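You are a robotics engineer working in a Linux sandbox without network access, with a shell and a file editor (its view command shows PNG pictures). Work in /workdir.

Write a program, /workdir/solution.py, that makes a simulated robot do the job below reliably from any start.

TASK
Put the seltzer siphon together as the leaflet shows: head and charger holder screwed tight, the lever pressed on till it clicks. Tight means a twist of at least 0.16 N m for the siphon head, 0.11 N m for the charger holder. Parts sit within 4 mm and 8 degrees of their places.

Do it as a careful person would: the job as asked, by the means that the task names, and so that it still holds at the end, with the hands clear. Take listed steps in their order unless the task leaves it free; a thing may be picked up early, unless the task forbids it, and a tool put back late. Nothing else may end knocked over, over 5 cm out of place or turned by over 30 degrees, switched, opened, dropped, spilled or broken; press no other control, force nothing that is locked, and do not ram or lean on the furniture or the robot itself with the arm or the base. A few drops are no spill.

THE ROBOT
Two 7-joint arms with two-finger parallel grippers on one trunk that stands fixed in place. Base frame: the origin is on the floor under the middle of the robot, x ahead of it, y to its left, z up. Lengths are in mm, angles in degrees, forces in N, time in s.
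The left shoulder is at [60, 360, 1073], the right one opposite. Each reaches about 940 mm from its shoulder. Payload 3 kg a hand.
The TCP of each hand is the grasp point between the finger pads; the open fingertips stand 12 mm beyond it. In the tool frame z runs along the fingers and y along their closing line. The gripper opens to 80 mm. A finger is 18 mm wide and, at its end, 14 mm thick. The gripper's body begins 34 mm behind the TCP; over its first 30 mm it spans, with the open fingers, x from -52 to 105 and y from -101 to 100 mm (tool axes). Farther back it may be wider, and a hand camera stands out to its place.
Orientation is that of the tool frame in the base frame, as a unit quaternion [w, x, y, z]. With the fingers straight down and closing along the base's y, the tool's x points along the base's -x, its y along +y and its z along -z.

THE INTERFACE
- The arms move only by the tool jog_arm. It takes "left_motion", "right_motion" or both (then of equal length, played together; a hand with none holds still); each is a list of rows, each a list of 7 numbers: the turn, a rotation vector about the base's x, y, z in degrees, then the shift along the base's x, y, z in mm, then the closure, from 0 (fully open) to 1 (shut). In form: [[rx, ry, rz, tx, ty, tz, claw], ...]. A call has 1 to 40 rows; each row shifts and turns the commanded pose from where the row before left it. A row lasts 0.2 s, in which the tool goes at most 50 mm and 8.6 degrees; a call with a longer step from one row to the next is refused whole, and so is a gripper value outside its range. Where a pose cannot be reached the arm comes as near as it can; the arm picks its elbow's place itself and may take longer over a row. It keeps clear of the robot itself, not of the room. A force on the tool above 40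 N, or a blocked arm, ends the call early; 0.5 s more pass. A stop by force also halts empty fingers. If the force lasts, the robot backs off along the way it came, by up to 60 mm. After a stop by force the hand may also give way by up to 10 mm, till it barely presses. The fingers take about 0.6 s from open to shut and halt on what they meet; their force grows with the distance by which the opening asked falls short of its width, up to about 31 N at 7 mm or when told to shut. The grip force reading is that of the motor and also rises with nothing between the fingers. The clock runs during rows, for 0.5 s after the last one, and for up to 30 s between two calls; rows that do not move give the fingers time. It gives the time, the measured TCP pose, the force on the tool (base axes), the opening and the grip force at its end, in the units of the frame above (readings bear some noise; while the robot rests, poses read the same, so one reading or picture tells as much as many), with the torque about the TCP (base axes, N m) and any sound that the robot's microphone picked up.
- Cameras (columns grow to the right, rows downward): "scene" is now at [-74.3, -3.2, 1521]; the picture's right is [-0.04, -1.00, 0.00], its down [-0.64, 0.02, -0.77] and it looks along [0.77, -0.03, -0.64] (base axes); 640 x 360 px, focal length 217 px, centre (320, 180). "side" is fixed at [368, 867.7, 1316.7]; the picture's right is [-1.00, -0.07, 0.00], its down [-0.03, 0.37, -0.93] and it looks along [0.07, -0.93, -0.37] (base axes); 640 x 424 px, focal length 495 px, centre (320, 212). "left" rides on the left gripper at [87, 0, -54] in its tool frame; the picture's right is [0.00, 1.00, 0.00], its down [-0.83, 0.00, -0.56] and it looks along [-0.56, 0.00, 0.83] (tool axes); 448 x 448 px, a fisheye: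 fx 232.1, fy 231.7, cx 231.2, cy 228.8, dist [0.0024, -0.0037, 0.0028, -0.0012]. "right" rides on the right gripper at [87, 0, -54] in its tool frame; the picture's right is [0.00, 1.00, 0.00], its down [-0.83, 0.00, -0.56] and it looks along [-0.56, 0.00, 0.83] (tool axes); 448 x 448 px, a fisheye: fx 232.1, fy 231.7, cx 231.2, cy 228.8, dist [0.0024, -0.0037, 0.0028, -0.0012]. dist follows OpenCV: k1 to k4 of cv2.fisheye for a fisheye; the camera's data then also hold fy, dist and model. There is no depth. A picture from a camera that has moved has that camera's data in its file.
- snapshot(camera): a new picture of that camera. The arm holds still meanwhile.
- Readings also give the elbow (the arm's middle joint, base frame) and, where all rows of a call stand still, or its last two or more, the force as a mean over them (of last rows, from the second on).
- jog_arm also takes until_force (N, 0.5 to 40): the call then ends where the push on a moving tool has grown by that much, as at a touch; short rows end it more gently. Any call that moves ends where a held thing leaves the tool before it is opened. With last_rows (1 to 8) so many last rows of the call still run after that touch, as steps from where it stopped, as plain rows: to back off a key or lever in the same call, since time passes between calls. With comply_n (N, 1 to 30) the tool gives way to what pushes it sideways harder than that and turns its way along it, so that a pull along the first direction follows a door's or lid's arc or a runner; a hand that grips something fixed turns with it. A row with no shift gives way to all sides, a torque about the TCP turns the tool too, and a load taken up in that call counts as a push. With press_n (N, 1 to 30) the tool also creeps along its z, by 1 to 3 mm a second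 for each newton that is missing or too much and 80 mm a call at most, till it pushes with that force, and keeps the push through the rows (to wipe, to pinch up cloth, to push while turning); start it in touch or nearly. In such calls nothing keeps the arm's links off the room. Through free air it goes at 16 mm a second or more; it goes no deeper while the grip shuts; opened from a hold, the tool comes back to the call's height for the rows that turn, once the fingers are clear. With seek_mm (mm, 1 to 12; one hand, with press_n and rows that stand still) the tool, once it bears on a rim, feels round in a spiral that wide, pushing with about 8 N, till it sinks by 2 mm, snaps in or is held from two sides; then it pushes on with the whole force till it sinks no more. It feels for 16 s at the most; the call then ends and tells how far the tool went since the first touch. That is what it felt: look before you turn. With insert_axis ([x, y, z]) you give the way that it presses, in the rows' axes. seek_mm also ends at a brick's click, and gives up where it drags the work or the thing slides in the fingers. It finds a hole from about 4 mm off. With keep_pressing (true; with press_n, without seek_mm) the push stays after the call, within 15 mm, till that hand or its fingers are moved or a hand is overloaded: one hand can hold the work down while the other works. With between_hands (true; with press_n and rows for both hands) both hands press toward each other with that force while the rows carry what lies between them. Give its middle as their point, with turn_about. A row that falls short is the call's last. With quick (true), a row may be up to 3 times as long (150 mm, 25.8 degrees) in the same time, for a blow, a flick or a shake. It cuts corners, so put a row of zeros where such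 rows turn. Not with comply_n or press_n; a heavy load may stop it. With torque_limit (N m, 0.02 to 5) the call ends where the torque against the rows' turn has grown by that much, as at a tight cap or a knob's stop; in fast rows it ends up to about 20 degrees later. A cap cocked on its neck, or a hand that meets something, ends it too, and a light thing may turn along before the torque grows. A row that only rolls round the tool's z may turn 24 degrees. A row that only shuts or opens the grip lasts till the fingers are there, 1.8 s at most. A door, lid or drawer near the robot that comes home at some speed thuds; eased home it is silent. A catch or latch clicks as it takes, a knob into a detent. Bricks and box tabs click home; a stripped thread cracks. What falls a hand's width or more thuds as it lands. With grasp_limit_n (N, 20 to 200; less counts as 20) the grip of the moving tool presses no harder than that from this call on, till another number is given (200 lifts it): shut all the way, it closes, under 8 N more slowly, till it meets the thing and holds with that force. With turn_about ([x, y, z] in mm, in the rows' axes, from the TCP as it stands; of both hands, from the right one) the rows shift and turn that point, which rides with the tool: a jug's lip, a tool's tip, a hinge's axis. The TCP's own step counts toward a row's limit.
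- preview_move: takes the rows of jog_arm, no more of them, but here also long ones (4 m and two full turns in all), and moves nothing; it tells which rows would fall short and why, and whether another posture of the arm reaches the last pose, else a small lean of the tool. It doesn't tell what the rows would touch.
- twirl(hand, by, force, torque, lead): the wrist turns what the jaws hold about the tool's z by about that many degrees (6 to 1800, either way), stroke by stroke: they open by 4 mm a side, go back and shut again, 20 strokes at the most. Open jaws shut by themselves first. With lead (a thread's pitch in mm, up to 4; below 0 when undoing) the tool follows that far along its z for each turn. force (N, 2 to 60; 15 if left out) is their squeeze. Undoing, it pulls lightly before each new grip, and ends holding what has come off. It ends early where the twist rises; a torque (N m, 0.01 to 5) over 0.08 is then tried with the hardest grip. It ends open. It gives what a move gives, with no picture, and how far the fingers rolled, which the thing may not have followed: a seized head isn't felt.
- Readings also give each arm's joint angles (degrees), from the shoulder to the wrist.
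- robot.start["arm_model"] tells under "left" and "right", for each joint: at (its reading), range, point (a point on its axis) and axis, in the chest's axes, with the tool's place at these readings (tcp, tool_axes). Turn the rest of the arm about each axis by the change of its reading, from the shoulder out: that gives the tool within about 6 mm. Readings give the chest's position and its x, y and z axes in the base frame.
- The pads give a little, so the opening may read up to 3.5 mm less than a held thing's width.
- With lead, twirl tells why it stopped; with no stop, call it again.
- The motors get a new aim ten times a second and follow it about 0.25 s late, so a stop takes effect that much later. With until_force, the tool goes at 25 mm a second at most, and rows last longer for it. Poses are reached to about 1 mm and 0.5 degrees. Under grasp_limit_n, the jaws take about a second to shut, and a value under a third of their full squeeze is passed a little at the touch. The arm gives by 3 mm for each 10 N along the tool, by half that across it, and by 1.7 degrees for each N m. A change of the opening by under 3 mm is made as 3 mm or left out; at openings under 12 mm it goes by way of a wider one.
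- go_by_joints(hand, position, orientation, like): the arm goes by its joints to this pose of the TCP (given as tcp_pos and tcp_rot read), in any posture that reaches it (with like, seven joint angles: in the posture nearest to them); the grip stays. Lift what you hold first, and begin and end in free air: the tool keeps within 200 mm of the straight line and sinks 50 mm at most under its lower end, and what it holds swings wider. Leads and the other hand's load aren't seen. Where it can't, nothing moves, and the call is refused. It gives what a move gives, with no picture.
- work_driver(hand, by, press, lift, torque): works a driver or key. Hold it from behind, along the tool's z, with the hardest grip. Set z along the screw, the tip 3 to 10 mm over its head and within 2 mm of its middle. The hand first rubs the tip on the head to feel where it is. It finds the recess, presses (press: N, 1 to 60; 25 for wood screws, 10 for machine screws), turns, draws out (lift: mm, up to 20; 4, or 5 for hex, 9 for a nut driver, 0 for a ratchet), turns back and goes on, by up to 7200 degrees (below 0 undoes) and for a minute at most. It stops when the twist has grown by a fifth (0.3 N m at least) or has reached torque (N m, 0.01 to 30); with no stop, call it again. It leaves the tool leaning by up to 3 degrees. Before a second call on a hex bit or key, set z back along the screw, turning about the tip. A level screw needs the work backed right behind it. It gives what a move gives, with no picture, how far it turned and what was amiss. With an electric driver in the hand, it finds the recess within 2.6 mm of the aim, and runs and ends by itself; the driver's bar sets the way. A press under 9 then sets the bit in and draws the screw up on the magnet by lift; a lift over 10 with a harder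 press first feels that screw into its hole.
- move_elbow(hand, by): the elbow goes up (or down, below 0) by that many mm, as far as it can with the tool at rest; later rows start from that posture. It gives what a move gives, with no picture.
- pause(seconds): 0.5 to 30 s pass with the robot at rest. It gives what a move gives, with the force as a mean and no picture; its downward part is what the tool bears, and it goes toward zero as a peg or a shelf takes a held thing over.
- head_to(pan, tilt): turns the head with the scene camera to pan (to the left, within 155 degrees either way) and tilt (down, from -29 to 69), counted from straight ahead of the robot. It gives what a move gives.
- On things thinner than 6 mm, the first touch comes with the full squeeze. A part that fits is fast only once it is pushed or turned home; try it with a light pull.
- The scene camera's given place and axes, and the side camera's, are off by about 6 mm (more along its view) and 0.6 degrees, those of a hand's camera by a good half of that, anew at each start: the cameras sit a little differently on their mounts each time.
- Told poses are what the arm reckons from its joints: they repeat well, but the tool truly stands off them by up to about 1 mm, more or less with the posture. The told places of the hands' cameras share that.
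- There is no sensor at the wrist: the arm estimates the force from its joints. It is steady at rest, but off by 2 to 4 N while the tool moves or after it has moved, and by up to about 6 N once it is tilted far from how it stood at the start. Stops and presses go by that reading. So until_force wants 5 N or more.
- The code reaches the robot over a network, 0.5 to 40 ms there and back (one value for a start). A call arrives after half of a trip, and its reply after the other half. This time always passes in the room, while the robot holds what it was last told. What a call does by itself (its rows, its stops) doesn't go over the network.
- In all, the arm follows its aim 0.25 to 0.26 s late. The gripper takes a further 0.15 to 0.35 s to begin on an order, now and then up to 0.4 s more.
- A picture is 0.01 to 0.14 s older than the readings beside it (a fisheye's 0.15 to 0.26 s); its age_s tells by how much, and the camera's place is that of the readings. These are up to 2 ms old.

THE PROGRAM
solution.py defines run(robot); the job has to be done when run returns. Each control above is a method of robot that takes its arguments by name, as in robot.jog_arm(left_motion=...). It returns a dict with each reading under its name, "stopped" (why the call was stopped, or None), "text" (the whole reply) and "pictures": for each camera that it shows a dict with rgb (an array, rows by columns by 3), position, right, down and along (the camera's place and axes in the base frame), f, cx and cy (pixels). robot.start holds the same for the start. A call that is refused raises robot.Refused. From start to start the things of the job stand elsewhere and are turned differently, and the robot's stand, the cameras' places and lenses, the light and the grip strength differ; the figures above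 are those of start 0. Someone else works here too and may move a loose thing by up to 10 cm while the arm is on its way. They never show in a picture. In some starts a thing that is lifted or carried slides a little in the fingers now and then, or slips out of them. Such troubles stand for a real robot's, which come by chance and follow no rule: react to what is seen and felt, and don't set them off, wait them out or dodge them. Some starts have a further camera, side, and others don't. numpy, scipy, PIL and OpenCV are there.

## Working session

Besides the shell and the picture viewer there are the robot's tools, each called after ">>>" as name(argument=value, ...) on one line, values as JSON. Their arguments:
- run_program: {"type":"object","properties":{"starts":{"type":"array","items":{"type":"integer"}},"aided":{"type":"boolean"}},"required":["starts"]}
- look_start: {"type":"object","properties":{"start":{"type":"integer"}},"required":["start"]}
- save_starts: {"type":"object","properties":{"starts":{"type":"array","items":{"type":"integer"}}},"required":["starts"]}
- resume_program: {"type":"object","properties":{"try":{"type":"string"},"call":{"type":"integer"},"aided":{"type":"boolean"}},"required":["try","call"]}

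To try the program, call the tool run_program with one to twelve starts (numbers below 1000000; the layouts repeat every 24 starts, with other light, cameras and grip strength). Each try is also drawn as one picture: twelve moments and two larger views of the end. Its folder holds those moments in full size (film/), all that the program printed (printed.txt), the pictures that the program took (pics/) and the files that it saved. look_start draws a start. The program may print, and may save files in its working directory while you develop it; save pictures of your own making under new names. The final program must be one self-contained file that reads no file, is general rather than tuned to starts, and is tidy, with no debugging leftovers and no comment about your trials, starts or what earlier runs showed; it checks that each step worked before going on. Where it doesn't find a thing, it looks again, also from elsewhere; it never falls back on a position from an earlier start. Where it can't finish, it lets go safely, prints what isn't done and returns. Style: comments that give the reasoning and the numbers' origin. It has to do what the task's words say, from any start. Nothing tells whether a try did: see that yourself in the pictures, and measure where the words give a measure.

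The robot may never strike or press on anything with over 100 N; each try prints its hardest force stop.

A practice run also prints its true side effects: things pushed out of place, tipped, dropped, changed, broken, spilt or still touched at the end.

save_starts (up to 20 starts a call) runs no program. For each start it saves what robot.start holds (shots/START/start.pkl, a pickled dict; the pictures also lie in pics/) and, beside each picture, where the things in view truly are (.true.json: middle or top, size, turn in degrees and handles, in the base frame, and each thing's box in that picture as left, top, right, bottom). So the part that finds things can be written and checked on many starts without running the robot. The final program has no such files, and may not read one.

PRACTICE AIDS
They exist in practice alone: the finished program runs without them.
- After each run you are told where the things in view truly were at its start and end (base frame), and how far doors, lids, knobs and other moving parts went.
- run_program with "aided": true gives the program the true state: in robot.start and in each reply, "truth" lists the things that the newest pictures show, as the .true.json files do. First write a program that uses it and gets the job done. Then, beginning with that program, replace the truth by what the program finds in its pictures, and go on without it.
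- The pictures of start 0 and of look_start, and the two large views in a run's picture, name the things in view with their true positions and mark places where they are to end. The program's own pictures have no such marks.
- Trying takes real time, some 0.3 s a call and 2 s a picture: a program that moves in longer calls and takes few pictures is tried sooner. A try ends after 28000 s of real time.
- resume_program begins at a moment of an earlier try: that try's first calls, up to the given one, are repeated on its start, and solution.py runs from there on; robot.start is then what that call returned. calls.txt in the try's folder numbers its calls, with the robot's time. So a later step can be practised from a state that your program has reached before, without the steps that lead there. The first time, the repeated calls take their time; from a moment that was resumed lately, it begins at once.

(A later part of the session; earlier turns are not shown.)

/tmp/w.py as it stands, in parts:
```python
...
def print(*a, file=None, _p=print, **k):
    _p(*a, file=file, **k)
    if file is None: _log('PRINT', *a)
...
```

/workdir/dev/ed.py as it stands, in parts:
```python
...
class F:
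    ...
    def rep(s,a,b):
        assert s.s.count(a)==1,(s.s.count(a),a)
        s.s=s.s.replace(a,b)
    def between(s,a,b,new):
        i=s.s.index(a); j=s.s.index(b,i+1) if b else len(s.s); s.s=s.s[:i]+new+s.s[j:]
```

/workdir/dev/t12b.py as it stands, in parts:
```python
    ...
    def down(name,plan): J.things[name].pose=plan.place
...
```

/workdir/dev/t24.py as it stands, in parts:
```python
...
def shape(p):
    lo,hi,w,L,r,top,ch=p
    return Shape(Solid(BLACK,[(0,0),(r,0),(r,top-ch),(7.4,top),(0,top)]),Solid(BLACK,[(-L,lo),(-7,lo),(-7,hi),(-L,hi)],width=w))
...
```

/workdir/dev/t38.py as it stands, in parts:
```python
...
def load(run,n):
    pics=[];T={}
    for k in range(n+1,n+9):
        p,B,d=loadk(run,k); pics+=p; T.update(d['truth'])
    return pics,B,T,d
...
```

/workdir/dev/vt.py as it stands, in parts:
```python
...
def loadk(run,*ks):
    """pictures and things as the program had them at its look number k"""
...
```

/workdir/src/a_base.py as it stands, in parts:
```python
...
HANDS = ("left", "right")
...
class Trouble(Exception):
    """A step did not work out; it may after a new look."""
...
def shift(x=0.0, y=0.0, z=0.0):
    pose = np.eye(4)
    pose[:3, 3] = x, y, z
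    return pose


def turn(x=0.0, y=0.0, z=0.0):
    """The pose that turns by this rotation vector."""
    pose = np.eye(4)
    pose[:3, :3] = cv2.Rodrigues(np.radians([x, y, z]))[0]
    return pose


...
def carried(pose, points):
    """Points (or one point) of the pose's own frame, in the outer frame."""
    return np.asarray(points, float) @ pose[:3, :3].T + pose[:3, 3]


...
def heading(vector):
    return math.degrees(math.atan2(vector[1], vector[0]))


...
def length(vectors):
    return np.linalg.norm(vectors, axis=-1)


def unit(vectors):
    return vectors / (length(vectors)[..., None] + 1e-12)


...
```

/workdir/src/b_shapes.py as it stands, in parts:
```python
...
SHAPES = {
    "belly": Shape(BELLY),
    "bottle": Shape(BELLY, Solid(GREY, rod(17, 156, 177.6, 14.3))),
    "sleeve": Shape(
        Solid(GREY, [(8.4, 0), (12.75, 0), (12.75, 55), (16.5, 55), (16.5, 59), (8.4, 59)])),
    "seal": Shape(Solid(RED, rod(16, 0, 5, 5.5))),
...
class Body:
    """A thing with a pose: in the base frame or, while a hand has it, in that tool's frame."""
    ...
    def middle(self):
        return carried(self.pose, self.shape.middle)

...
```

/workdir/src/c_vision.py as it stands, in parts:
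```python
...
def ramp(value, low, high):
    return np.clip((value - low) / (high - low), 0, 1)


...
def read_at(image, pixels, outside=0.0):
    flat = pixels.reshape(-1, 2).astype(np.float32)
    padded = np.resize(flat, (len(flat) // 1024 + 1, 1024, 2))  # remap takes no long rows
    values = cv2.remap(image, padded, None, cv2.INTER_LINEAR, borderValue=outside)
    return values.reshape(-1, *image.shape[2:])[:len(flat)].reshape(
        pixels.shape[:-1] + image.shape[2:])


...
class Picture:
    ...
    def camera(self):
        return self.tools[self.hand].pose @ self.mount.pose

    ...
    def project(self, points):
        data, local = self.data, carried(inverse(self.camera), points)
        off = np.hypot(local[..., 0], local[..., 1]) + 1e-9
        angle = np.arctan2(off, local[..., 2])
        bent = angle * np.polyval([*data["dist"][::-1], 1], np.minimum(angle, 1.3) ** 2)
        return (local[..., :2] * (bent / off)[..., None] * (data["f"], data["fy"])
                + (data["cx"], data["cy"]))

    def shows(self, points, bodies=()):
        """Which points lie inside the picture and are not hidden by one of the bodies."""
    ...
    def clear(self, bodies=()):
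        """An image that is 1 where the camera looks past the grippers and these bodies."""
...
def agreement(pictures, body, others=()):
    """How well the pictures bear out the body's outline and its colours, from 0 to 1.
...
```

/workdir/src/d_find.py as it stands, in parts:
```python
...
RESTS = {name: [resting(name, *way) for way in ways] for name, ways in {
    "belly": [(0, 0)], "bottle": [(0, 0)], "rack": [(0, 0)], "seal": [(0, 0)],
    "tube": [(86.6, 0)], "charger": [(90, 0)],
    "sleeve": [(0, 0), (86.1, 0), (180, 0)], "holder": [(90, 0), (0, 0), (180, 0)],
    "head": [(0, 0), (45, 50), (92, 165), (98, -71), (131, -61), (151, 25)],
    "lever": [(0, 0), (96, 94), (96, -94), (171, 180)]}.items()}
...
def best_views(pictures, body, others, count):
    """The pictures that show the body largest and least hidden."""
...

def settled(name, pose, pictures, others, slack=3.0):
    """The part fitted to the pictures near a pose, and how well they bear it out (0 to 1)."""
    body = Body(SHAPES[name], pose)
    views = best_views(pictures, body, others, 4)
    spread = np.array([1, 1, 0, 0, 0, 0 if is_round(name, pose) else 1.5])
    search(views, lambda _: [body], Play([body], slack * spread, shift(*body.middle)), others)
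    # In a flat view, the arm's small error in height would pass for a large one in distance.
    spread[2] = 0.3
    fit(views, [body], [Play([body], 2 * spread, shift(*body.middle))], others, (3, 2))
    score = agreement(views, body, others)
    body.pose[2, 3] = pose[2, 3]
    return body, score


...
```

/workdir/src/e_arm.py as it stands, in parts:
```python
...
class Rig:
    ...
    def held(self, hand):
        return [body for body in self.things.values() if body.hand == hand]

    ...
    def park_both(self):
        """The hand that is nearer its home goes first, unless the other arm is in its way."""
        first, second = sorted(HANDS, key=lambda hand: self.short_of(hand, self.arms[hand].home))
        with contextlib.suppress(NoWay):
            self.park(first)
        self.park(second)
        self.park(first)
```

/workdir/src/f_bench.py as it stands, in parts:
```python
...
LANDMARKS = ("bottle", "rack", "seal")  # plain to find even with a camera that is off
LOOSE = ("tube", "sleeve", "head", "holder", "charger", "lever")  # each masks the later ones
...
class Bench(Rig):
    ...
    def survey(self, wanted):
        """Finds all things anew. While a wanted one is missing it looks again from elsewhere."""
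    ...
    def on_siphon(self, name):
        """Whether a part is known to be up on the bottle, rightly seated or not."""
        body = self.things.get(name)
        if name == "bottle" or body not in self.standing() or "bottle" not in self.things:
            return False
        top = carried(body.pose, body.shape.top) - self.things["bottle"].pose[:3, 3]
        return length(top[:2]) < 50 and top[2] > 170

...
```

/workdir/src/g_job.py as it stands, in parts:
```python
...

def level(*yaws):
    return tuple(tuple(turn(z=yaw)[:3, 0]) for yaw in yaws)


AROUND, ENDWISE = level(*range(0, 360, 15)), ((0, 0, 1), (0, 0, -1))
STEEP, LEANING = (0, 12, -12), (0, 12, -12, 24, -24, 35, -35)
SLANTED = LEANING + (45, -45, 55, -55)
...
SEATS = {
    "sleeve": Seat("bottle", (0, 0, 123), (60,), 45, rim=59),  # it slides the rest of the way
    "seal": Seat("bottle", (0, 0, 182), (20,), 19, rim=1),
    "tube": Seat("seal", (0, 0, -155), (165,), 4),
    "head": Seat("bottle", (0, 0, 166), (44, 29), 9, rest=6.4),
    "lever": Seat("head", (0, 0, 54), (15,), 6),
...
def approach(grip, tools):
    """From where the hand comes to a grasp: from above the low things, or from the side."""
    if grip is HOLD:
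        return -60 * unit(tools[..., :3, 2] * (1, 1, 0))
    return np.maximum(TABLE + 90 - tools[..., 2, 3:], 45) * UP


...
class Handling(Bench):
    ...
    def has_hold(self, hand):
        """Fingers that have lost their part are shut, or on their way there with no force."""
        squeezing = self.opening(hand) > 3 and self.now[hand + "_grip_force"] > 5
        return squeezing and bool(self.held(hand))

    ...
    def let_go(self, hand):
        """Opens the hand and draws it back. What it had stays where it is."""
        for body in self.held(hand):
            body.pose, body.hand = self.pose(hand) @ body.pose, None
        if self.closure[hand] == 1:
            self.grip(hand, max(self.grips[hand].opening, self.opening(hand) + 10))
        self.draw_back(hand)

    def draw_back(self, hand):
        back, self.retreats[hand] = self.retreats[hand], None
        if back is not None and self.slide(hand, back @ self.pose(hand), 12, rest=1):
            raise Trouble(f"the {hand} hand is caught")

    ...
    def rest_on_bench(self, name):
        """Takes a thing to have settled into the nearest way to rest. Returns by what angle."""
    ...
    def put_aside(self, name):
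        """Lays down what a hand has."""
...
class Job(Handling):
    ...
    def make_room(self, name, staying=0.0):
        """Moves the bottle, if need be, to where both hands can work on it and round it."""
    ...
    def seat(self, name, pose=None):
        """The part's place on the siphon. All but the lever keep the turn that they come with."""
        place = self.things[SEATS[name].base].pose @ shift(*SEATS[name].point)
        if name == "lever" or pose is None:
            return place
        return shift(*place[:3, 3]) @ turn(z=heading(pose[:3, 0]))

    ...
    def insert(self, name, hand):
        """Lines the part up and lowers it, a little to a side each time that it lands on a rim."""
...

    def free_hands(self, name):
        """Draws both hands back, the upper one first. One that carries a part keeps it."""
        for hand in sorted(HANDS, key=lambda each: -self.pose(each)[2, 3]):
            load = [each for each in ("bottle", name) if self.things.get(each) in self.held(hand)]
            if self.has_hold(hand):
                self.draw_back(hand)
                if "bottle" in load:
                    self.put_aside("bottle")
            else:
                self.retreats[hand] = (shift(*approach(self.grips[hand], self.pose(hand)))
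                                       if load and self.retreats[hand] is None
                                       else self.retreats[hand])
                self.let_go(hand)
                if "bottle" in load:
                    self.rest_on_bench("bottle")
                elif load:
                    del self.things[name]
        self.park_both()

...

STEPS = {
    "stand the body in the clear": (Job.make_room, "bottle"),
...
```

View /workdir/dev/v.png

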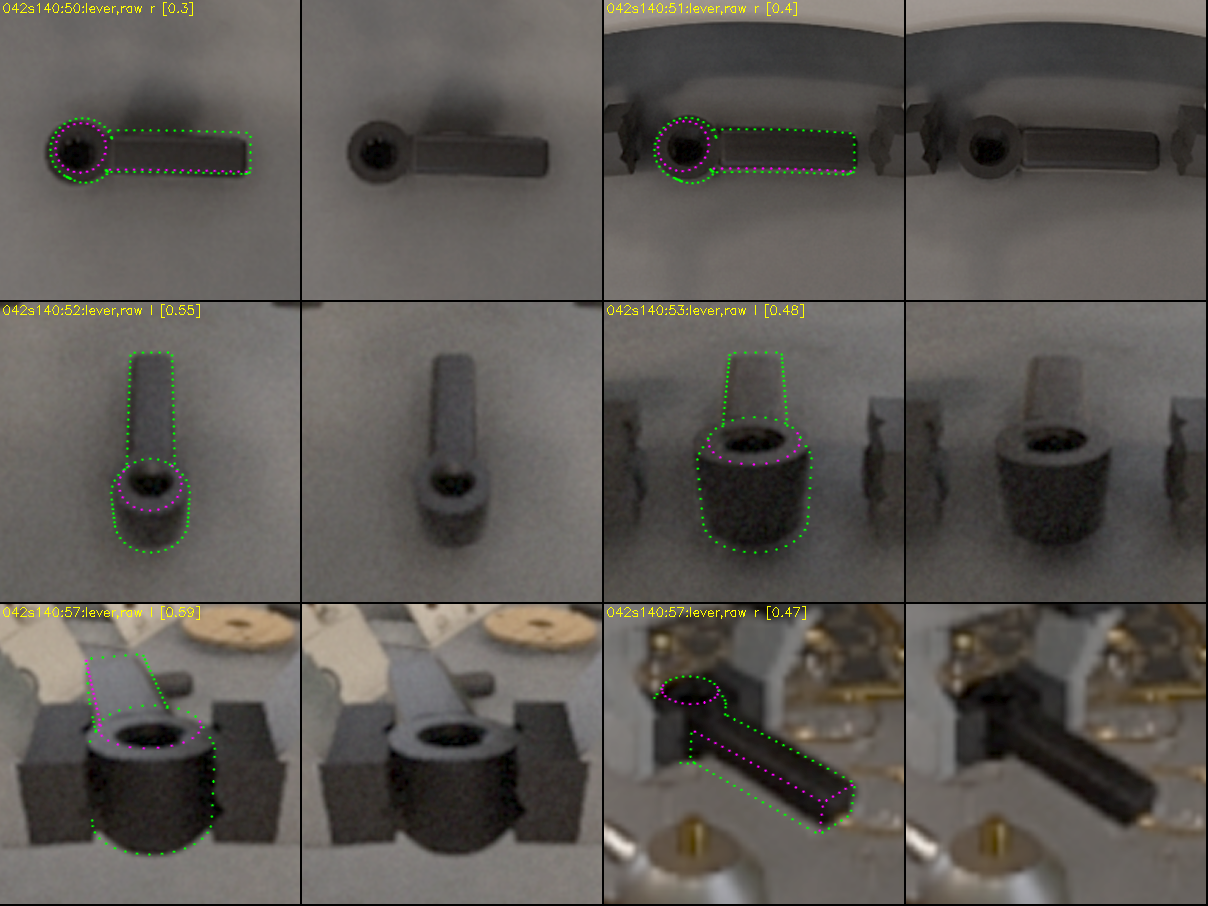

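```bash
cd /workdir; cat src/c_vision.py; cat dev/t38.py | head -40
```

```text
# ---------------------------------------------------------------------------- pictures

# Brightness, red against green and yellow against blue, from R, G and B.
TONES = np.array([[0.3, 0.59, 0.11], [1, -1, 0], [0.5, 0.5, -1]], np.float32)
# The way in which each stuff differs from what is usually around it: in those tones, or in
# how yellow it is for its brightness. That tells the outline of brass from its highlights.
CONTRAST = np.array([[0, 0, 0, 0], [-1, 0, 0, 0], [-0.2, -0.3, -0.9, 0], [0, 1, 0.2, 0],
                     [0, 0, 0, 0.5], [0.2, 0.3, 1, 0]], np.float32)


def ramp(value, low, high):
    return np.clip((value - low) / (high - low), 0, 1)


def likeness(tones, stuff):
    """How much colours (with the bench at brightness 1 and neutral) look like a stuff, 0 to 1."""
    light = tones[..., 0]
    red, yellow = tones[..., 1] / (light + 0.15), tones[..., 2] / (light + 0.15)
    plain = ramp(np.hypot(red, yellow), 0.4, 0.22)
    if stuff == BLUE:
        return ramp(-yellow, 0.25, 0.5)
    if stuff == RED:
        return ramp(red - 0.6 * np.maximum(yellow, 0), 0.15, 0.35)
    if stuff in (BRASS, WOOD):
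        return ramp(yellow, 0.15, 0.35) * ramp(red - yellow, 0.1, -0.05)
    return ramp(light, 0.9, 0.65) * plain if stuff == BLACK else plain


def read_at(image, pixels, outside=0.0):
    flat = pixels.reshape(-1, 2).astype(np.float32)
    padded = np.resize(flat, (len(flat) // 1024 + 1, 1024, 2))  # remap takes no long rows
    values = cv2.remap(image, padded, None, cv2.INTER_LINEAR, borderValue=outside)
    return values.reshape(-1, *image.shape[2:])[:len(flat)].reshape(
        pixels.shape[:-1] + image.shape[2:])


def camera_pose(data):
    pose = shift(*data["position"])
    pose[:3, :3] = Rotation.from_matrix(
        np.c_[data["right"], data["down"], data["along"]]).as_matrix()
    return pose


class Picture:
    """A hand camera's picture, with the poses that both tools had when it was taken."""

    def __init__(self, data, hand, mount, tools, openings, grey):
        self.data, self.hand, self.mount, self.tools = data, hand, mount, tools
        self.fingers = {name: [Body(FINGER, turn(z=way) @ shift(x=openings[name] / 2), name)
                               for way in (90, -90)] for name in HANDS}
        self.grippers = [body for name in HANDS
                         for body in self.fingers[name] + [Body(PALM, np.eye(4), name)]]
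        rgb = np.asarray(data["rgb"], np.float32)
        # The bench is grey and fills most of its plane: it gives exposure and white balance.
        # Seen more flatly than 20 degrees it mirrors the room; then the last grey has to do.
        bench = np.mgrid[560:920:12, -600:500:12, TABLE:TABLE + 1].reshape(3, -1).T
        bench = bench[unit(self.camera[:3, 3] - bench)[:, 2] > 0.34]
        bench = bench[self.shows(bench, self.grippers)]
        self.grey = np.median(read_at(rgb, self.project(bench)), 0) if len(bench) > 200 else grey
        self.tones = rgb / np.maximum(self.grey, 8, dtype=np.float32) @ TONES.T
        self.slopes = {}

    @property
    def camera(self):
        return self.tools[self.hand].pose @ self.mount.pose

    def pose_of(self, body):
        return body.pose if body.hand is None else self.tools[body.hand].pose @ body.pose

    def project(self, points):
        data, local = self.data, carried(inverse(self.camera), points)
        off = np.hypot(local[..., 0], local[..., 1]) + 1e-9
        angle = np.arctan2(off, local[..., 2])
        bent = angle * np.polyval([*data["dist"][::-1], 1], np.minimum(angle, 1.3) ** 2)
        return (local[..., :2] * (bent / off)[..., None] * (data["f"], data["fy"])
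                + (data["cx"], data["cy"]))

    def shows(self, points, bodies=()):
        """Which points lie inside the picture and are not hidden by one of the bodies."""
        pixels = self.project(points)
        rows, columns = self.data["rgb"].shape[:2]
        seen = ((pixels > 4) & (pixels < (columns - 5, rows - 5))).all(1)
        # The fisheye's image circle ends 1.1 rad off its axis.
        seen &= length(pixels - (self.data["cx"], self.data["cy"])) < 1.06 * self.data["f"]
        for body in bodies:
            undo = inverse(self.pose_of(body))
            seen[seen] = ~body.shape.hides(carried(undo, points[seen]),
                                           carried(undo, self.camera[:3, 3]))
        return seen

    def clear(self, bodies=()):
        """An image that is 1 where the camera looks past the grippers and these bodies."""
        image = np.zeros(self.tones.shape[:2], np.float32)
        cv2.circle(image, (round(self.data["cx"]), round(self.data["cy"])),
                   round(1.06 * self.data["f"]), 1, -1)
        for body in [*self.grippers, *bodies]:
            for solid in body.shape.solids:
                points = carried(self.pose_of(body), solid.samples[::7, 0])
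                pixels = self.project(points)[unit(points - self.camera[:3, 3])
                                              @ self.camera[:3, 2] > 0.1]
                if len(pixels):
                    cv2.fillConvexPoly(image, cv2.convexHull(pixels.astype(np.int32)), 0)
        return cv2.erode(image, np.ones((7, 7)))

    def slope(self, blur):
        if blur not in self.slopes:
            soft = cv2.GaussianBlur(self.tones, (0, 0), blur)
            soft = np.dstack([soft, soft[..., 2] / (soft[..., 0] + 0.15)])
            gain = 1.25 * math.hypot(blur, 1.0)  # so that a step gives about its own height
            self.slopes[blur] = [cv2.Sobel(soft, -1, 1 - way, way, ksize=1) * gain
                                 for way in (0, 1)]
        return self.slopes[blur]


class Outline:
    """The edges of a body that a picture should show."""

    def __init__(self, picture, body, others=(), most=400):
        self.picture, self.body = picture, body
        shape, pose = body.shape, picture.pose_of(body)
        sight = unit(carried(inverse(pose), picture.camera[:3, 3]) - shape.points)
        facing = np.einsum("nkj,nj->nk", shape.samples[:, 2:], sight)
        border = (facing[:, 0] * facing[:, 1] < 0) & ~shape.in_bore
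        self.blockers = [*picture.grippers, body, *(other for other in others if other is not body)]
        self.face = np.flatnonzero((facing.min(1) > 0.45) & ~shape.sharp)
        chosen = np.flatnonzero(border | (shape.sharp & (facing.max(1) > 0)))[:most]
        chosen = chosen[picture.shows(carried(pose, shape.points[chosen]), self.blockers)]
        self.points = carried(pose, shape.points[chosen])
        self.pixels = picture.project(self.points)
        # flow[n, j] is how far sample n moves in the picture for 1 mm along base axis j.
        self.flow = (picture.project(self.points[:, None] + 0.1 * np.eye(3))
                     - self.pixels[:, None]) * 10
        tangent, one, two = np.einsum("nkj,njp->knp", shape.samples[chosen, 1:] @ pose[:3, :3].T,
                                      self.flow)
        self.normal = unit(tangent[:, ::-1] * (1, -1))
        self.normal *= np.where((self.normal * (one + two)).sum(1) < 0, -1, 1)[:, None]
        self.border, self.stuff = border[chosen], shape.stuff[chosen]
        # Samples closer together than 2 px share their evidence; creases are less sure.
        self.weight = np.minimum(length(tangent) * 1.2, 1) * np.where(self.border, 1, 0.6)
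        # An edge may be off by a pixel or, from close by, by most of a millimetre.
        away = length(self.points - picture.camera[:3, 3])
        self.doubt = np.maximum(0.8 * picture.data["f"] / away, 1)

    def strength(self, pixels, blur):
        """How well the picture shows each sample's edge at pixels[..., n, :]."""
        across = sum(read_at(slope, pixels) * self.normal[:, way, None].astype(np.float32)
                     for way, slope in enumerate(self.picture.slope(blur)))
        any_step = length(across * np.float32([1, 0.7, 0.7, 0]))
        right_step = np.maximum(-(across * CONTRAST[self.stuff]).sum(-1), 0)
        return np.where(self.border & (self.stuff != GREY),
                        np.minimum(any_step, 2 * right_step + 0.15 * any_step), any_step)

    def edges(self, reach):
        """The offsets (outward, in doubts) and clearness (0 to 1) of the edges near each sample."""
        offsets = np.arange(-reach - 0.5, reach + 0.6, 0.5)
        probes = self.pixels + np.outer(offsets, self.doubt)[..., None] * self.normal
        profile = self.strength(probes, 0.7)
        before, peak, after = profile[:-2], profile[1:-1], profile[2:]
        is_peak = (peak > before) & (peak >= after)
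        nudge = 0.25 * (after - before) / np.maximum(2 * peak - before - after, 1e-6)
        clearness = is_peak * peak ** 2 / (peak ** 2 + 0.1 ** 2 + (0.35 * peak.max(0)) ** 2)
        return offsets[1:-1, None] + nudge * is_peak, clearness

    def colours(self):
        """The likeness of the body's visible faces to their stuffs, and those stuffs."""
        face = self.face[:150]
        points = carried(self.picture.pose_of(self.body), self.body.shape.points[face])
        seen = self.picture.shows(points, self.blockers)
        tones = read_at(self.picture.tones, self.picture.project(points[seen]))
        stuff = self.body.shape.stuff[face][seen]
        return np.choose(stuff, [likeness(tones, each) for each in range(6)]), stuff


class Play:
    """A way in which bodies may be off together: spreads along and about a pivot's axes."""

    def __init__(self, bodies, spread, pivot=None):
        self.bodies, self.spread = bodies, np.array(spread, float)
        self.pivot = Body(None, shift(*bodies[0].pose[:3, 3]) if pivot is None else pivot,
                          bodies[0].hand)
        self.first = [body.pose for body in bodies]

    def set(self, amounts):
        step = amounts * self.spread
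        move = self.pivot.pose @ shift(*step[:3]) @ turn(*step[3:]) @ inverse(self.pivot.pose)
        for body, first in zip(self.bodies, self.first):
            body.pose = move @ first

    def flow(self, outline):
        """How far each sample moves in its picture for one spread of each of the six ways."""
        picture, body = outline.picture, outline.body
        sign = (int(body in self.bodies or picture.tools.get(body.hand) in self.bodies)
                - int(picture.mount in self.bodies or picture.tools[picture.hand] in self.bodies))
        pivot = picture.pose_of(self.pivot)
        axes, arms = pivot[:3, :3].T, outline.points - pivot[:3, 3]
        moves = np.concatenate([np.broadcast_to(axes, (len(arms), 3, 3)),
                                np.radians(np.cross(axes, arms[:, None]))], 1)
        return sign * moves @ outline.flow * self.spread[:, None]


def fit(pictures, bodies, plays, others=(), reaches=(6, 3, 2)):
    """Moves things within their plays till the bodies' outlines lie on the pictures' edges.

    Each sample is drawn to the clear edges within reach (px), ever more to the nearest one.
    """
    amounts = np.zeros(6 * len(plays))
    for reach in reaches:
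        outlines = [Outline(picture, body, [*bodies, *others])
                    for picture in pictures for body in bodies]
        outlines += [Outline(picture, finger) for picture in pictures
                     for finger in picture.fingers[picture.hand]
                     if any(picture.mount in play.bodies for play in plays)]
        outlines = [outline for outline in outlines if len(outline.points)]
        if not outlines:
            return
        rates = np.vstack([np.hstack([np.einsum("nkp,np->nk", play.flow(outline), outline.normal)
                                      for play in plays]) / outline.doubt[:, None]
                           for outline in outlines])
        offsets, clearness = np.concatenate([outline.edges(reach) for outline in outlines], -1)
        weight = np.concatenate([outline.weight for outline in outlines])
        step = np.zeros_like(amounts)
        for width in np.geomspace(reach / 2, max(reach / 5, 0.6), 12):
            share = clearness * np.exp(-0.5 * ((offsets - rates @ step) / width) ** 2)
            total = share.sum(0) + 1e-9
            pull = rates.T * (weight * total / (total + 0.25))
            step = np.linalg.solve(pull @ rates + np.eye(len(step)),
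                                   pull @ ((share * offsets).sum(0) / total) - amounts)
        amounts += step
        for play, own in zip(plays, amounts.reshape(-1, 6)):
            play.set(own)


def agreement(pictures, body, others=()):
    """How well the pictures bear out the body's outline and its colours, from 0 to 1.

    The outline has to show on all sides: one long edge of something else is not enough.
    """
    found, due, likes, stuffs = np.zeros(6), np.zeros(6), [], []
    for picture in pictures:
        outline = Outline(picture, body, others)
        if len(outline.points):
            offsets, clearness = outline.edges(2)
            hit = (ramp(clearness, 0.15, 0.7) * ramp(abs(offsets), 1.8, 0.6)).max(0)
            weight = outline.weight * np.where(outline.border, 1, 0.2)
            outward = np.einsum("njp,np->jn", outline.flow, outline.normal)
            sector = np.floor(np.arctan2(outward[1], outward[0]) * 3 / np.pi).astype(int) % 6
            found += np.bincount(sector, weight * hit, 6)
            due += np.bincount(sector, weight, 6)
        like, stuff = outline.colours()
        likes, stuffs = np.r_[likes, like], np.r_[stuffs, stuff]
    if due.sum() < 8:
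        return 0.0
    edges = np.average(np.sqrt(found / (due + 1e-9)), weights=np.sqrt(due)) ** 2
    shares = [likes[stuffs == each].mean() for each in set(stuffs) if (stuffs == each).sum() > 5]
    return edges * ramp(min(shares, default=0.0), 0.05, 0.5)


# Agreements: parts get 0.5 to 0.95, shadows and other things up to about 0.4, bare bench 0.2.
# A part that is taken to lie in a wrong way can still get 0.65.
STILL_THERE, FOUND, LIKELY, SURE = 0.33, 0.42, 0.7, 0.78

# Evenly strewn points in a six-sided box (steps of square roots of primes never line up).
STREWN = (np.arange(4000)[:, None] * np.sqrt([2, 3, 5, 7, 11, 13]) + 0.5) % 1 * 2 - 1


def search(pictures, bodies, play, others=(), count=400):
    """Sets the play to the best of many tries within its spreads, and returns its score.

    This gets within reach of fit(). bodies(picture) lists what is looked for in a picture.
    """
    tries = STREWN[:count]
    scores, due = np.zeros(count), 5.0
    for picture in pictures:
        for body in bodies(picture):
            outline = Outline(picture, body, others, most=90)
            if len(outline.points):
                pixels = outline.pixels + np.tensordot(tries, play.flow(outline), (1, 1))
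                strength = outline.strength(pixels, 1.5)
                weight = outline.weight * np.where(outline.border, 1, 0.5)
                scores += strength / (strength + 0.25) @ weight
                due += weight.sum()
    play.set(tries[scores.argmax()])
    return scores.max() / due

# the propped parts
from vt import *
import re
def cases():
    out=[('040_start139',26,'seal'),('040_start139',46,'seal'),('040_start140',22,'tube')]
    for s in range(12):
        run='041_start%d'%s; L=open('/workdir/runs/%s/log.txt'%run).read()
        m=re.findall(r'LAST (\d+)',L)
        if m: out+=[(run,int(m[0]),n) for n in re.findall(r'DROP (\w+)',L)]
    return out
def load(run,n):
    pics=[];T={}
    for k in range(n+1,n+9):
        p,B,d=loadk(run,k); pics+=p; T.update(d['truth'])
    return pics,B,T,d
if __name__=='__main__':
  ims=[]
  for run,n,name in cases():
    try: pics,B,T,d=load(run,n); t=T[name]
    except Exception as e: print(run,name,'none'); continue
    c=np.array(t['centre']); odd=min(abs(lean(r)-t['tilt']) for r in RESTS[name]+[turn(y=180)]*(name=='seal'))>3
    print(run[2:],name,c,t['tilt'],'ODD'*int(odd),end=' | ')
    if not odd: continue
    pics=[P for P in pics if P.shows(c[None],P.grippers)[0]]; pics.sort(key=lambda P:length(P.camera[:3,3]-c))
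    for P in pics[0:3:2]:
        ims.append(draw(P,[B['bottle']],size=160,centre=P.project(c),half=70 if name=='tube' else 32,dots=False,text=run[2:].replace('_start','s')+name+str(t['tilt'])))
  grid(ims,8)
```

```bash
cd /workdir; for f in runs/0{2,3,4}*_start*/log.txt; do grep -H -o "confirm k[0-9]* . lever err.*lean [0-9.]*/[0-9]* .*\|survey k[0-9]* .*lever err[^;]*lean [0-9.]*/[0-9]*" $f | sed 's/missing.*lever err/lever err/; s/runs.//; s/.log.txt//' ; done | cut -c1-140
```

```text
026_start12:survey k82 lever err[-0.4  0.4 -1.8] dyaw 0.7 lean 11.8/11
035_start14:survey k61 lever err[-1.8 -1.7 -3.1] dyaw -0.3 lean 0.9/0
036_start123:survey k54 lever err[ 1.8 -0.5  0.4] dyaw -0.4 lean 96.0/90
036_start123:survey k70 lever err[ 1.8 -1.1  0.4] dyaw -0.3 lean 96.0/90
036_start123:survey k86 lever err[ 1.8 -0.6  0.4] dyaw -0.4 lean 96.0/90
036_start123:survey k102 lever err[ 2.  -0.7  0.4] dyaw -0.3 lean 96.0/90
036_start123:survey k118 lever err[ 2.  -0.8  0.4] dyaw -0.4 lean 96.0/90
036_start123:survey k134 lever err[ 1.7 -0.8  0.4] dyaw -0.2 lean 96.0/90
037_start123:confirm k1 r lever err[ 1.5 -1.4  0.4] dyaw -0.7 lean 96.0/90 [0.77]
037_start123:confirm k2 r lever err[ 1.4 -0.9  0.4] dyaw -0.0 lean 96.0/90 [0.6]
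039_start132:survey k62 lever err[ 1.8  3.  23.5] dyaw 12.5 lean 2.4/57
039_start132:survey k74 lever err[ 1.6  3.5 23.5] dyaw 12.5 lean 2.3/57
039_start132:survey k86 lever err[ 1.6  3.4 23.4] dyaw 12.5 lean 2.4/57
039_start132:survey k98 lever err[ 1.8  3.2 23.2] dyaw 13.5 lean 2.4/57
039_start132:survey k110 lever err[ 1.6  3.1 23.6] dyaw 13.5 lean 2.3/57
039_start132:survey k122 lever err[ 1.6  4.2 23.5] dyaw 14.5 lean 2.3/57
039_start135:survey k43 lever err[0.4 0.3 0.2] dyaw 1.3 lean 23.9/24
039_start138:survey k53 lever err[ -1.3  -2.9 -14.7] dyaw 10.6 lean 8.7/49
039_start138:survey k71 lever err[-5.5 -1.7  0.5] dyaw -11.0 lean 0.0/6
039_start138:survey k111 lever err[-2.2 -0.3 -1.8] dyaw -1.5 lean 0.8/0
042_start140:survey k47 lever err[0.7 2.5 1.5] dyaw 0.6 lean 0.0/172
042_start140:confirm k50 r lever err[0.9 0.4 1.5] dyaw -0.7 lean 0.0/172 [0.82]
042_start140:confirm k52 l lever err[2.6 0.2 1.5] dyaw 0.1 lean 0.0/172 [0.59]
042_start140:survey k83 lever err[1.2 1.2 3.3] dyaw 0.0 lean 4.0/171
042_start140:survey k114 lever err[0.6 0.9 3.3] dyaw -0.1 lean 2.3/172
042_start140:survey k147 lever err[0.4 1.5 2.9] dyaw -0.1 lean 3.0/172
042_start140:survey k178 lever err[0.9 0.6 2.6] dyaw -0.9 lean 2.3/173
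042_start140:survey k210 lever err[-0.5  0.5  2.8] dyaw -1.6 lean 2.0/173
```

```bash
cd /workdir/dev; ls -t | head -40; grep -l "DROP" *.py; cat > t42.py <<'E'
from t38 import *
pics,B,T,d=load('042_start140',39)
old=loadk('042_start140',48)[1]['lever']; O=[b for k,b in B.items() if k!='lever']
def allrests(pics,old,O):
    out=[]
    for rest in RESTS['lever']:
        pose=shift(*old.middle[:2])@turn(z=heading(old.pose[:3,0])-heading(rest[:3,0]))@rest
        out.append(round(float(settled('lever',pose,pics,O)[1]),2))
    return out
print('tour',allrests(pics,old,O))
for k in (50,51,52,53):
    p,B,d=loadk('042_start140',k); print(k,allrests(p,B['lever'],[b for n,b in B.items() if n!='lever']))
E
python3 t42.py
```

```text
v.png
t42.py
t41.py
t40.py
t39.py
t38.py
drop2.py
src_040
drops.py
t37.py
t36.py
t35.py
t33.py
t34.py
cases.pkl
t32.py
t31.py
src_036
t30.py
t12b.py
resume.py
t29.py
t12.py
t28.py
src_035pre
t27.py
t26.py
t25.py
t24.py
t23.py
t22.py
wrap.py
src_033
drop1.py
vt.py
t21.py
t20.py
state.py
src_029
k3.py
drop1.py
drop2.py
t38.py
tour [0.83, 0.72, 0.68, 0.78]
50 [0.82, 0.44, 0.61, 0.83]
51 [0.6, 0.46, 0.48, 0.68]
52 [0.59, 0.57, 0.54, 0.74]
53 [0.62, 0.61, 0.53, 0.73]
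```

```bash
cd /workdir/dev; cat drop2.py drop1.py; cat > t43.py <<'E'
from t38 import *
def ratio(P,body):
    # darkness of the middle of the hub's upper face against its rim
    z=16.8 if body.pose[2,2]>0 else 0
    a=np.radians(np.arange(0,360,30)); ring=np.c_[np.cos(a),np.sin(a),0*a]
    mid,rim=[carried(body.pose,r*ring+(0,0,z)) for r in (1.5,7)]
    if not P.shows(rim,P.grippers).all(): return None
    t=[read_at(P.tones[...,0],P.project(p)) for p in (mid,rim)]
    v=P.camera[:3,3]-mid[0]
    return round(float(t[0].mean()/np.median(t[1])),2),int(length(v)),round(float(unit(v)[2]),1)
def both(pics,old,O):
    out=[]
    for rest in RESTS['lever'][::3]:
        pose=shift(*old.middle[:2])@turn(z=heading(old.pose[:3,0])-heading(rest[:3,0]))@rest
        b,s=settled('lever',pose,pics,O); out.append((round(float(s),2),[ratio(P,b) for P in best_views(pics,b,O,2)]))
    return out
if __name__=='__main__':
    pics,B,T,d=load('042_start140',39)
    old=loadk('042_start140',48)[1]['lever']; O=[b for k,b in B.items() if k!='lever']
    print('tour',both(pics,old,O))
    for k in (50,51,52,53):
        p,B,d=loadk('042_start140',k); print(k,both(p,B['lever'],[b for n,b in B.items() if n!='lever']))
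    for run in sorted(glob.glob('/workdir/runs/04[02]_start*/')):
        run=run.split('/')[-2]; L=open('/workdir/runs/%s/log.txt'%run).read()
        m=re.findall(r'confirm k(\d+) . lever',L)
        if not m: continue
        pics,B,T,d=load(run,0); B=loadk(run,9)[1]; O=[b for k,b in B.items() if k!='lever']
        for P in pics: P.mount.pose=loadk(run,9)[2]['mounts'][P.hand]
        r=both(pics,B['lever'],O)
        p,_,d=loadk(run,int(m[0])); B=loadk(run,int(m[0])+1)[1]
        print(run[2:],r,'\n      close',both(p,B['lever'],[b for n,b in B.items() if n!='lever']))
E
python3 t43.py
```

```text
# props parts up against other things, to get pictures of leaning parts
def _run(robot):
    job=Job(robot); _S['job']=job; job.recover('bottle'); rng=np.random.default_rng(int(abs(robot.start['pictures']['left']['position'][0]*100)))
    def beside(target,d):
        T=job.things[target].pose
        if target=='rack':
            s=1 if (T[:3,1][0]<0) else -1
            return carried(T,(rng.uniform(-70,70),s*(25+d),0)),-s*T[:3,1]
        u=turn(z=rng.uniform(0,360))[:3,0]
        return job.things[target].middle*(1,1,0)+TABLE*UP-u*d,u
    for name in ['seal',str(rng.choice(['lever','charger','sleeve','holder','head'])),'tube']:
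      try:
        job.park_both(); body=job.things[name]
        for _ in range(25):
            if name=='tube':
                target=rng.choice([k for k in ['rack','rack','head','holder','peg','lever','bottle'] if k in job.things]); p,u=beside(target,rng.uniform(60,130))
                place=shift(*p+6*UP)@turn(*12*np.cross(UP,u))
            else:
                target=rng.choice(['rack','peg']); p,u=beside(target,rng.uniform(2,7) if target=='rack' else rng.uniform(10,24))
                place=shift(*p[:2],46 if target=='rack' else 33)@turn(z=rng.uniform(0,360))@grounded(name,shift(*-body.pose[:3,3])@body.pose)
            with job.without([job.things[target]] if name!='tube' else []):
                plan=job.plan(name,body.pose,GRIPS[name][:1],np.array([place@turn(z=a) for a in range(0,360,30)]) if name=='tube' else all_round(place,30),20)
            if plan.cost<12 and p[0]>job.edge+60: break
        else: continue
        job.lift(name,plan); h=plan.hand
        job.carry(name,shift(z=25)@plan.place); job.sink(h,25); job.grip(h,job.opening(h)+40)
        del job.things[name]; job.rise(h,60); job.now=robot.pause(seconds=4); job.park(h)
        _log('DROP',name,target)
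      except Exception as e:
        _log('ERR',name,repr(e)[:100])
        for h in HANDS: job.let_go(h)
    _log('LAST',_S['n']); job.tour((0,0))
def _run(robot):
    job=Job(robot); _S['job']=job; job.recover('bottle'); rng=np.random.default_rng(int(abs(robot.start['left_tcp_pos'][0]*10)))
    for name in SEATS:
        try:
            job.park_both(); body=job.things[name]
            seats=all_round(job.things['bottle'].pose@shift(z=182 if name in('sleeve','seal','tube') else 225))
            plan=job.plan(name,body.pose,GRIPS[name][:1],seats,20,job.siphon)
            if plan.cost==np.inf: continue
            job.lift(name,plan); h=plan.hand; got=[]; jog=job.jog; job.jog=lambda hand,way,*a,**k: got.append(way) or 'x'
            try: job.travel(h,shift(z=20)@plan.place@plan.grasp)
            except Trouble: pass
            del job.jog
            step=rng.choice([40,15]); way=way_through(spots_of([job.pose(h),*got[0]],h),step+1); f=rng.choice([.1,.45,.8]); n=max(int(len(way)*f),1)
            poses=np.array([job.pose(h),*way[:n+2]]); rows=np.c_[turn_between(poses[:-1],poses[1:]),np.diff(poses[:,:3,3],axis=0),np.ones(len(poses)-1)]
            job.closure[h]=rows[n-1:,6]=max(1-(job.opening(h)+30)/80,0)
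            at=poses[n]@body.pose
            for i in range(0,len(rows),40): job.now=robot.jog_arm(**{h+'_motion':rows[i:i+40].tolist()})
            del job.things[name]; job.now=robot.pause(seconds=6); job.rise(h,40); job.park(h)
            _log('DROP',name,'v',step*5,'at',carried(at,body.shape.middle)[:2].round().tolist(),'h %.0f'%(carried(at,body.shape.points)[:,2].min()-TABLE),'edge',job.edge)
        except Exception as e:
            _log('ERR',name,repr(e)[:100])
            for h in HANDS: job.let_go(h)
    job.things={k:job.things[k] for k in('bottle','rack','peg')}; _log('LAST',_S['n']); job.tour((0,0))
tour [(0.83, [(0.06, 372, 1.0), (0.1, 376, 0.9)]), (0.78, [(0.14, 371, 1.0), (0.09, 375, 0.9)])]
50 [(0.82, [(0.06, 174, 1.0)]), (0.83, [(0.06, 173, 1.0)])]
51 [(0.6, [(0.15, 104, 1.0)]), (0.68, [(0.05, 102, 1.0)])]
52 [(0.59, [(0.17, 152, 0.8)]), (0.74, [(0.11, 150, 0.8)])]
53 [(0.62, [(0.07, 95, 0.5)]), (0.73, [(0.38, 95, 0.5)])]
0_start132 [(0.89, [(1.09, 358, 1.0), (1.05, 375, 0.9)]), (0.82, [(1.13, 356, 1.0), (0.96, 374, 0.9)])] 
      close [(0.76, [(0.95, 151, 0.8)]), (0.48, [(0.95, 149, 0.8)])]
0_start135 [(0.95, [(1.22, 411, 0.9), (1.16, 424, 0.8)]), (0.85, [(0.96, 409, 0.9), None])] 
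      close [(0.92, [(0.93, 147, 0.7)]), (0.74, [(1.33, 143, 0.7)])]
0_start141 [(0.94, [(1.0, 359, 1.0), (0.92, 395, 0.9)]), (0.86, [(1.07, 357, 1.0), (1.02, 392, 0.9)])] 
      close [(0.92, [(0.72, 136, 0.6)]), (0.71, [(0.99, 132, 0.7)])]
0_start142 [(0.93, [(1.24, 371, 0.9), (1.14, 386, 0.9)]), (0.87, [(1.22, 369, 0.9), (1.07, 384, 0.9)])] 
      close [(0.89, [(0.87, 155, 0.8)]), (0.68, [(0.9, 151, 0.8)])]
0_start143 [(0.88, [(1.27, 370, 1.0), (1.25, 395, 0.9)]), (0.83, [(1.3, 368, 1.0), (1.15, 394, 0.9)])] 
      close [(0.95, [(1.23, 157, 0.8)]), (0.7, [(1.91, 154, 0.8)])]
2_start135 [(0.93, [(1.1, 410, 0.9), (1.09, 423, 0.8)]), (0.83, [(1.0, 408, 0.9), (1.1, 421, 0.8)])] 
      close [(0.92, [(0.88, 146, 0.7)]), (0.73, [(1.34, 142, 0.7)])]
2_start138 [(0.89, [(1.05, 380, 1.0), (1.22, 385, 0.9)]), (0.77, [(0.97, 378, 1.0), (1.23, 383, 0.9)])] 
      close [(0.93, [(1.21, 159, 0.8)]), (0.71, [(2.27, 155, 0.8)])]
2_start139 [(0.9, [(1.43, 377, 0.9), (1.43, 404, 0.9)]), (0.86, [(1.58, 375, 0.9), (1.59, 402, 0.9)])] 
      close [(0.96, [(1.24, 163, 0.9)]), (0.86, [(1.88, 160, 0.9)])]
2_start140 [(0.94, [(1.2, 358, 1.0), (1.19, 389, 0.9)]), (0.87, [(1.25, 357, 1.0), (1.12, 387, 0.9)])] 
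      close [(0.91, [(1.06, 153, 0.8)]), (0.71, [(1.96, 150, 0.8)])]
2_start144 [(0.94, [(1.2, 363, 1.0), (1.1, 366, 1.0)]), (0.85, [(1.12, 361, 1.0), (1.01, 365, 1.0)])] 
      close [(0.94, [(1.26, 152, 0.8)]), (0.71, [(1.98, 149, 0.8)])]
2_start145 [(0.91, [(1.17, 366, 1.0), (1.02, 418, 0.9)]), (0.87, [(1.18, 364, 1.0), (1.13, 417, 0.9)])] 
      close [(0.81, [(1.08, 171, 0.9)]), (0.67, [(1.1, 169, 0.9)])]
2_start146 [(0.88, [(1.05, 362, 1.0), (1.31, 391, 0.9)]), (0.78, [(1.06, 361, 1.0), (1.18, 390, 0.9)])] 
      close [(0.87, [(1.32, 157, 0.9)]), (0.77, [(1.31, 156, 0.9)])]
2_start147 [(0.9, [(1.04, 366, 1.0), (1.05, 368, 1.0)]), (0.83, [(1.08, 364, 1.0), (1.05, 366, 1.0)])] 
      close [(0.89, [(1.24, 154, 0.8)]), (0.74, [(1.68, 151, 0.8)])]
```

```bash
cd /workdir; cp -r src dev/src_042; cat dev/ed.py; cat src/a_base.py
```

```text
# tiny editing helpers: with F('src/x.py') as f: f.rep(a,b); f.between(a,b,new)
class F:
    def __init__(s,p): s.p='/workdir/'+p; s.s=open(s.p).read()
    def __enter__(s): return s
    def __exit__(s,t,*a):
        if t is None: open(s.p,'w').write(s.s)
    def rep(s,a,b):
        assert s.s.count(a)==1,(s.s.count(a),a)
        s.s=s.s.replace(a,b)
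    def between(s,a,b,new):
        i=s.s.index(a); j=s.s.index(b,i+1) if b else len(s.s); s.s=s.s[:i]+new+s.s[j:]
"""Puts the seltzer siphon together: sleeve, seal, riser tube, head, lever, charger, holder.

Every part has a small solid model. The hand cameras find the parts by colour, and the
outlines of the models are then fitted to the edges in the pictures. Grasps and ways are
chosen by playing them through on a model of the arms. One hand brings a part while the
other watches from the side; for screwing, the other hand holds the bottle.
Lengths are in mm and angles in degrees; a pose is a 4 x 4 matrix.
"""
import contextlib
import itertools
import math
import operator
from typing import NamedTuple

import cv2
import numpy as np
from scipy import ndimage
from scipy.spatial import KDTree
from scipy.spatial.distance import cdist
from scipy.spatial.transform import Rotation

HANDS = ("left", "right")
OTHER = {"left": "right", "right": "left"}
SIDE = {"left": 1, "right": -1}
SHOULDERS = {hand: np.array([60.0, 360.0 * SIDE[hand], 1073.0]) for hand in HANDS}
TABLE = 730.0  # height of the bench top
UP = np.array([0.0, 0.0, 1.0])


class Trouble(Exception):
    """A step did not work out; it may after a new look."""


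class NoWay(Trouble):
    """A hand can't get to its goal as things stand. Nothing has moved."""


# ---------------------------------------------------------------------------- poses

def shift(x=0.0, y=0.0, z=0.0):
    pose = np.eye(4)
    pose[:3, 3] = x, y, z
    return pose


def turn(x=0.0, y=0.0, z=0.0):
    """The pose that turns by this rotation vector."""
    pose = np.eye(4)
    pose[:3, :3] = cv2.Rodrigues(np.radians([x, y, z]))[0]
    return pose


def inverse(pose):
    return np.linalg.inv(pose)


def carried(pose, points):
    """Points (or one point) of the pose's own frame, in the outer frame."""
    return np.asarray(points, float) @ pose[:3, :3].T + pose[:3, 3]


def wrapped(angle):
    return (angle + 180) % 360 - 180


def heading(vector):
    return math.degrees(math.atan2(vector[1], vector[0]))


def lean(pose):
    """How far the pose's z axis is off the vertical."""
    return math.degrees(math.acos(np.clip(pose[2, 2], -1, 1)))


def length(vectors):
    return np.linalg.norm(vectors, axis=-1)


def unit(vectors):
    return vectors / (length(vectors)[..., None] + 1e-12)


def turn_between(first, second):
    """The rotation vector, in base axes, that leads from one pose to another."""
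    change = second[..., :3, :3] @ np.swapaxes(first[..., :3, :3], -1, -2)
    return Rotation.from_matrix(change).as_rotvec(degrees=True)


def tool_pose(point, yaw=0.0, tilt=0.0):
    """Fingers down, then swung by tilt toward the heading yaw. The camera trails behind."""
    return shift(*point) @ turn(z=yaw) @ turn(y=180 - tilt)
```

```bash
cd /workdir/dev; cat > /tmp/e.py <<'E'
import sys; sys.path.insert(0,'/workdir/dev')
from ed import F
with F('src/g_job.py') as f:
    f.rep('''def level(*yaws):
    return tuple(tuple(turn(z=yaw)[:3, 0]) for yaw in yaws)


''','')
    f.between('    def free_hands(self, name):','STEPS = {','''    def free_hands(self, name, keeping):
        """Draws both hands back, the upper one first. The part is kept or laid down."""
        for hand in sorted(HANDS, key=lambda each: -self.pose(each)[2, 3]):
            load = [each for each in ("bottle", name) if self.things.get(each) in self.held(hand)]
            if self.has_hold(hand):
                self.draw_back(hand)
                if "bottle" in load:
                    self.put_aside("bottle")
            else:
                if load and self.retreats[hand] is None:
                    self.retreats[hand] = shift(*approach(self.grips[hand], self.pose(hand)))
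                self.let_go(hand)
                if "bottle" in load:
                    self.rest_on_bench("bottle")
                elif load:
                    del self.things[name]
        self.park_both()
        if any(map(self.held, HANDS)) and not keeping:
            self.put_aside(name)
            self.park_both()
            del self.things[name]  # it may lie otherwise than it seemed to in the fingers

    def recover(self, name, keeping):
        """Gets the hands clear and looks at the bench anew."""
        self.free_hands(name, keeping)
        missing = self.survey([name] if self.calibrated else LANDMARKS + LOOSE)
        self.vain_searches += name in missing or "bottle" in missing
        if "bottle" in missing:
            raise Trouble("the bottle is nowhere to be seen")
        if name in missing:
            # From above, a part that has fallen into its seat is hard to tell.
            self.things[name] = Body(SHAPES[name], shift(z=SEATS[name].rest) @ self.seat(name))
        elif name != "bottle" and not self.on_siphon(name):
            self.make_room("bottle", staying=-6)

    def attempt(self, step, name):
        """Tries a step till it works: with a new look each time, a new grip every second time."""
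        self.vain_searches = 0
        for tries in range(8):
            try:
                if tries or name not in self.things:
                    self.recover(name, keeping=tries % 2)
                self.park_both()
                step(self, name)
                return True
            except (Trouble, self.robot.Refused) as trouble:
                print(f"{name}: {trouble}")
            if self.vain_searches > 2:
                break
        return False

    def leave(self, name):
        """Lays down what a hand still has and takes both hands away."""
        for _ in range(2):
            try:
                return self.free_hands(name, keeping=False)
            except (Trouble, self.robot.Refused) as trouble:
                print(f"The hands aren't clear: {trouble}")


''')
with F('src/a_base.py') as f:
    f.rep('''def lean(pose):''','''def level(*yaws):
    """The level directions that have these headings."""
    return tuple(tuple(turn(z=yaw)[:3, 0]) for yaw in yaws)


def lean(pose):''')
with F('src/d_find.py') as f:
    f.rep('''def settled(name, pose''','''def right_end_up(pictures, lever, others):
    """How well the pictures bear out which end of the lever's hub is up, from 0 to 1.

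    Its outline is much the same either way. But the bore has about a fifth of the brightness
    of its rim, whereas the closed end is evenly lit.
    """
    upright, votes = lever.pose[2, 2] > 0, []
    rings = np.multiply.outer((1.5, 7), level(*range(0, 360, 30))) + upright * lever.shape.top
    rings = carried(lever.pose, rings)
    for picture in pictures:
        steep = unit(picture.camera[:3, 3] - rings[0, 0])[2] > 0.6
        if steep and picture.shows(rings[1], [*picture.grippers, *others]).all():
            middle, rim = np.median(read_at(picture.tones[..., 0], picture.project(rings)), 1)
            closed = ramp(middle / max(rim, 0.01), 0.3, 0.7)
            votes.append(closed if upright else 1 - closed)
    return np.mean(votes) if votes else 1.0


def settled(name, pose''')
    f.rep('''    score = agreement(views, body, others)
    body.pose[2, 3]''','''    score = agreement(views, body, others)
    if name == "lever" and abs(pose[2, 2]) > 0.95:
        score *= right_end_up(views, body, others)
    body.pose[2, 3]''')
E
python3 /tmp/e.py; cat > t44.py <<'E'
from t38 import *
V=[]; _r=right_end_up
import vt
def rec(*a): V.append(round(float(_r(*a)),2)); return V[-1]
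vt.right_end_up=rec
n=0
for run in sorted(glob.glob('/workdir/runs/0[234]*_start*/'))[int(sys.argv[1])::2]:
    run=run.split('/')[-2]
    try: L=open('/workdir/runs/%s/log.txt'%run).read()
    except Exception: continue
    m=re.findall(r'confirm k(\d+) . lever',L)
    if not m: continue
    V.clear()
    try:
        pics,B,T,d=load(run,0); _,B,d9=loadk(run,9); O=[b for k,b in B.items() if k!='lever']
        for P in pics: P.mount.pose=d9['mounts'][P.hand]
        settled('lever',B['lever'].pose,pics,O)
        for k in map(int,m):
            for j in (k,k+1):
                p,B,d=loadk(run,j)
                if d['by']=='refit' or j==k: settled('lever',B['lever'].pose,p,[b for n_,b in B.items() if n_!='lever'])
    except Exception as e: continue
    n+=1
    if min(V)<1: print(run,V)
print(n,'runs')
E
./par.sh t44.py; python3 t42.py; sed -i "s/job.recover('bottle')/job.recover('bottle',0)/" drop1.py drop2.py; grep -n "recover\|free_hands" resume.py t*.py | head
```

```text
029_start5 [1.0, 1.0, 0.45]
033_start2 [0.96, 1.0]
034_start105 [1.0, 1.0, 0.54, 1.0, 1.0]
035_start110 [1.0, 1.0, 0.67]
036_start122 [0.96, 1.0, 1.0]
039_start129 [1.0, 1.0, 0.51]
041_start2 [0.94, 1.0, 1.0]
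042_start146 [0.82, 1.0, 0.16]
35 runs
029_start2 [1.0, 1.0, 0.9]
029_start8 [1.0, 0.93, 1.0]
034_start117 [0.98, 1.0, 1.0, 1.0, 1.0, 1.0, 1.0]
035_start109 [1.0, 1.0, 0.88]
035_start111 [1.0, 1.0, 1.0, 1.0, 1.0, 1.0, 0.83]
035_start117 [0.98, 1.0, 1.0]
036_start121 [1.0, 1.0, 0.81, 1.0, 1.0]
036_start123 [0.97, 1.0, 1.0]
036_start19 [1.0, 1.0, 0.91]
038_start105 [1.0, 1.0, 0.85]
042_start140 [1.0, 1.0, 1.0, 0.0, 0.0, 0.0, 1.0]
042_start145 [1.0, 1.0, 0.99, 1.0, 1.0]
042_start147 [0.98, 1.0, 1.0]
37 runs
tour [0.0, 0.72, 0.68, 0.78]
50 [0.0, 0.44, 0.61, 0.83]
51 [0.0, 0.46, 0.48, 0.68]
52 [0.0, 0.57, 0.54, 0.74]
53 [0.62, 0.61, 0.53, 0.73]
```

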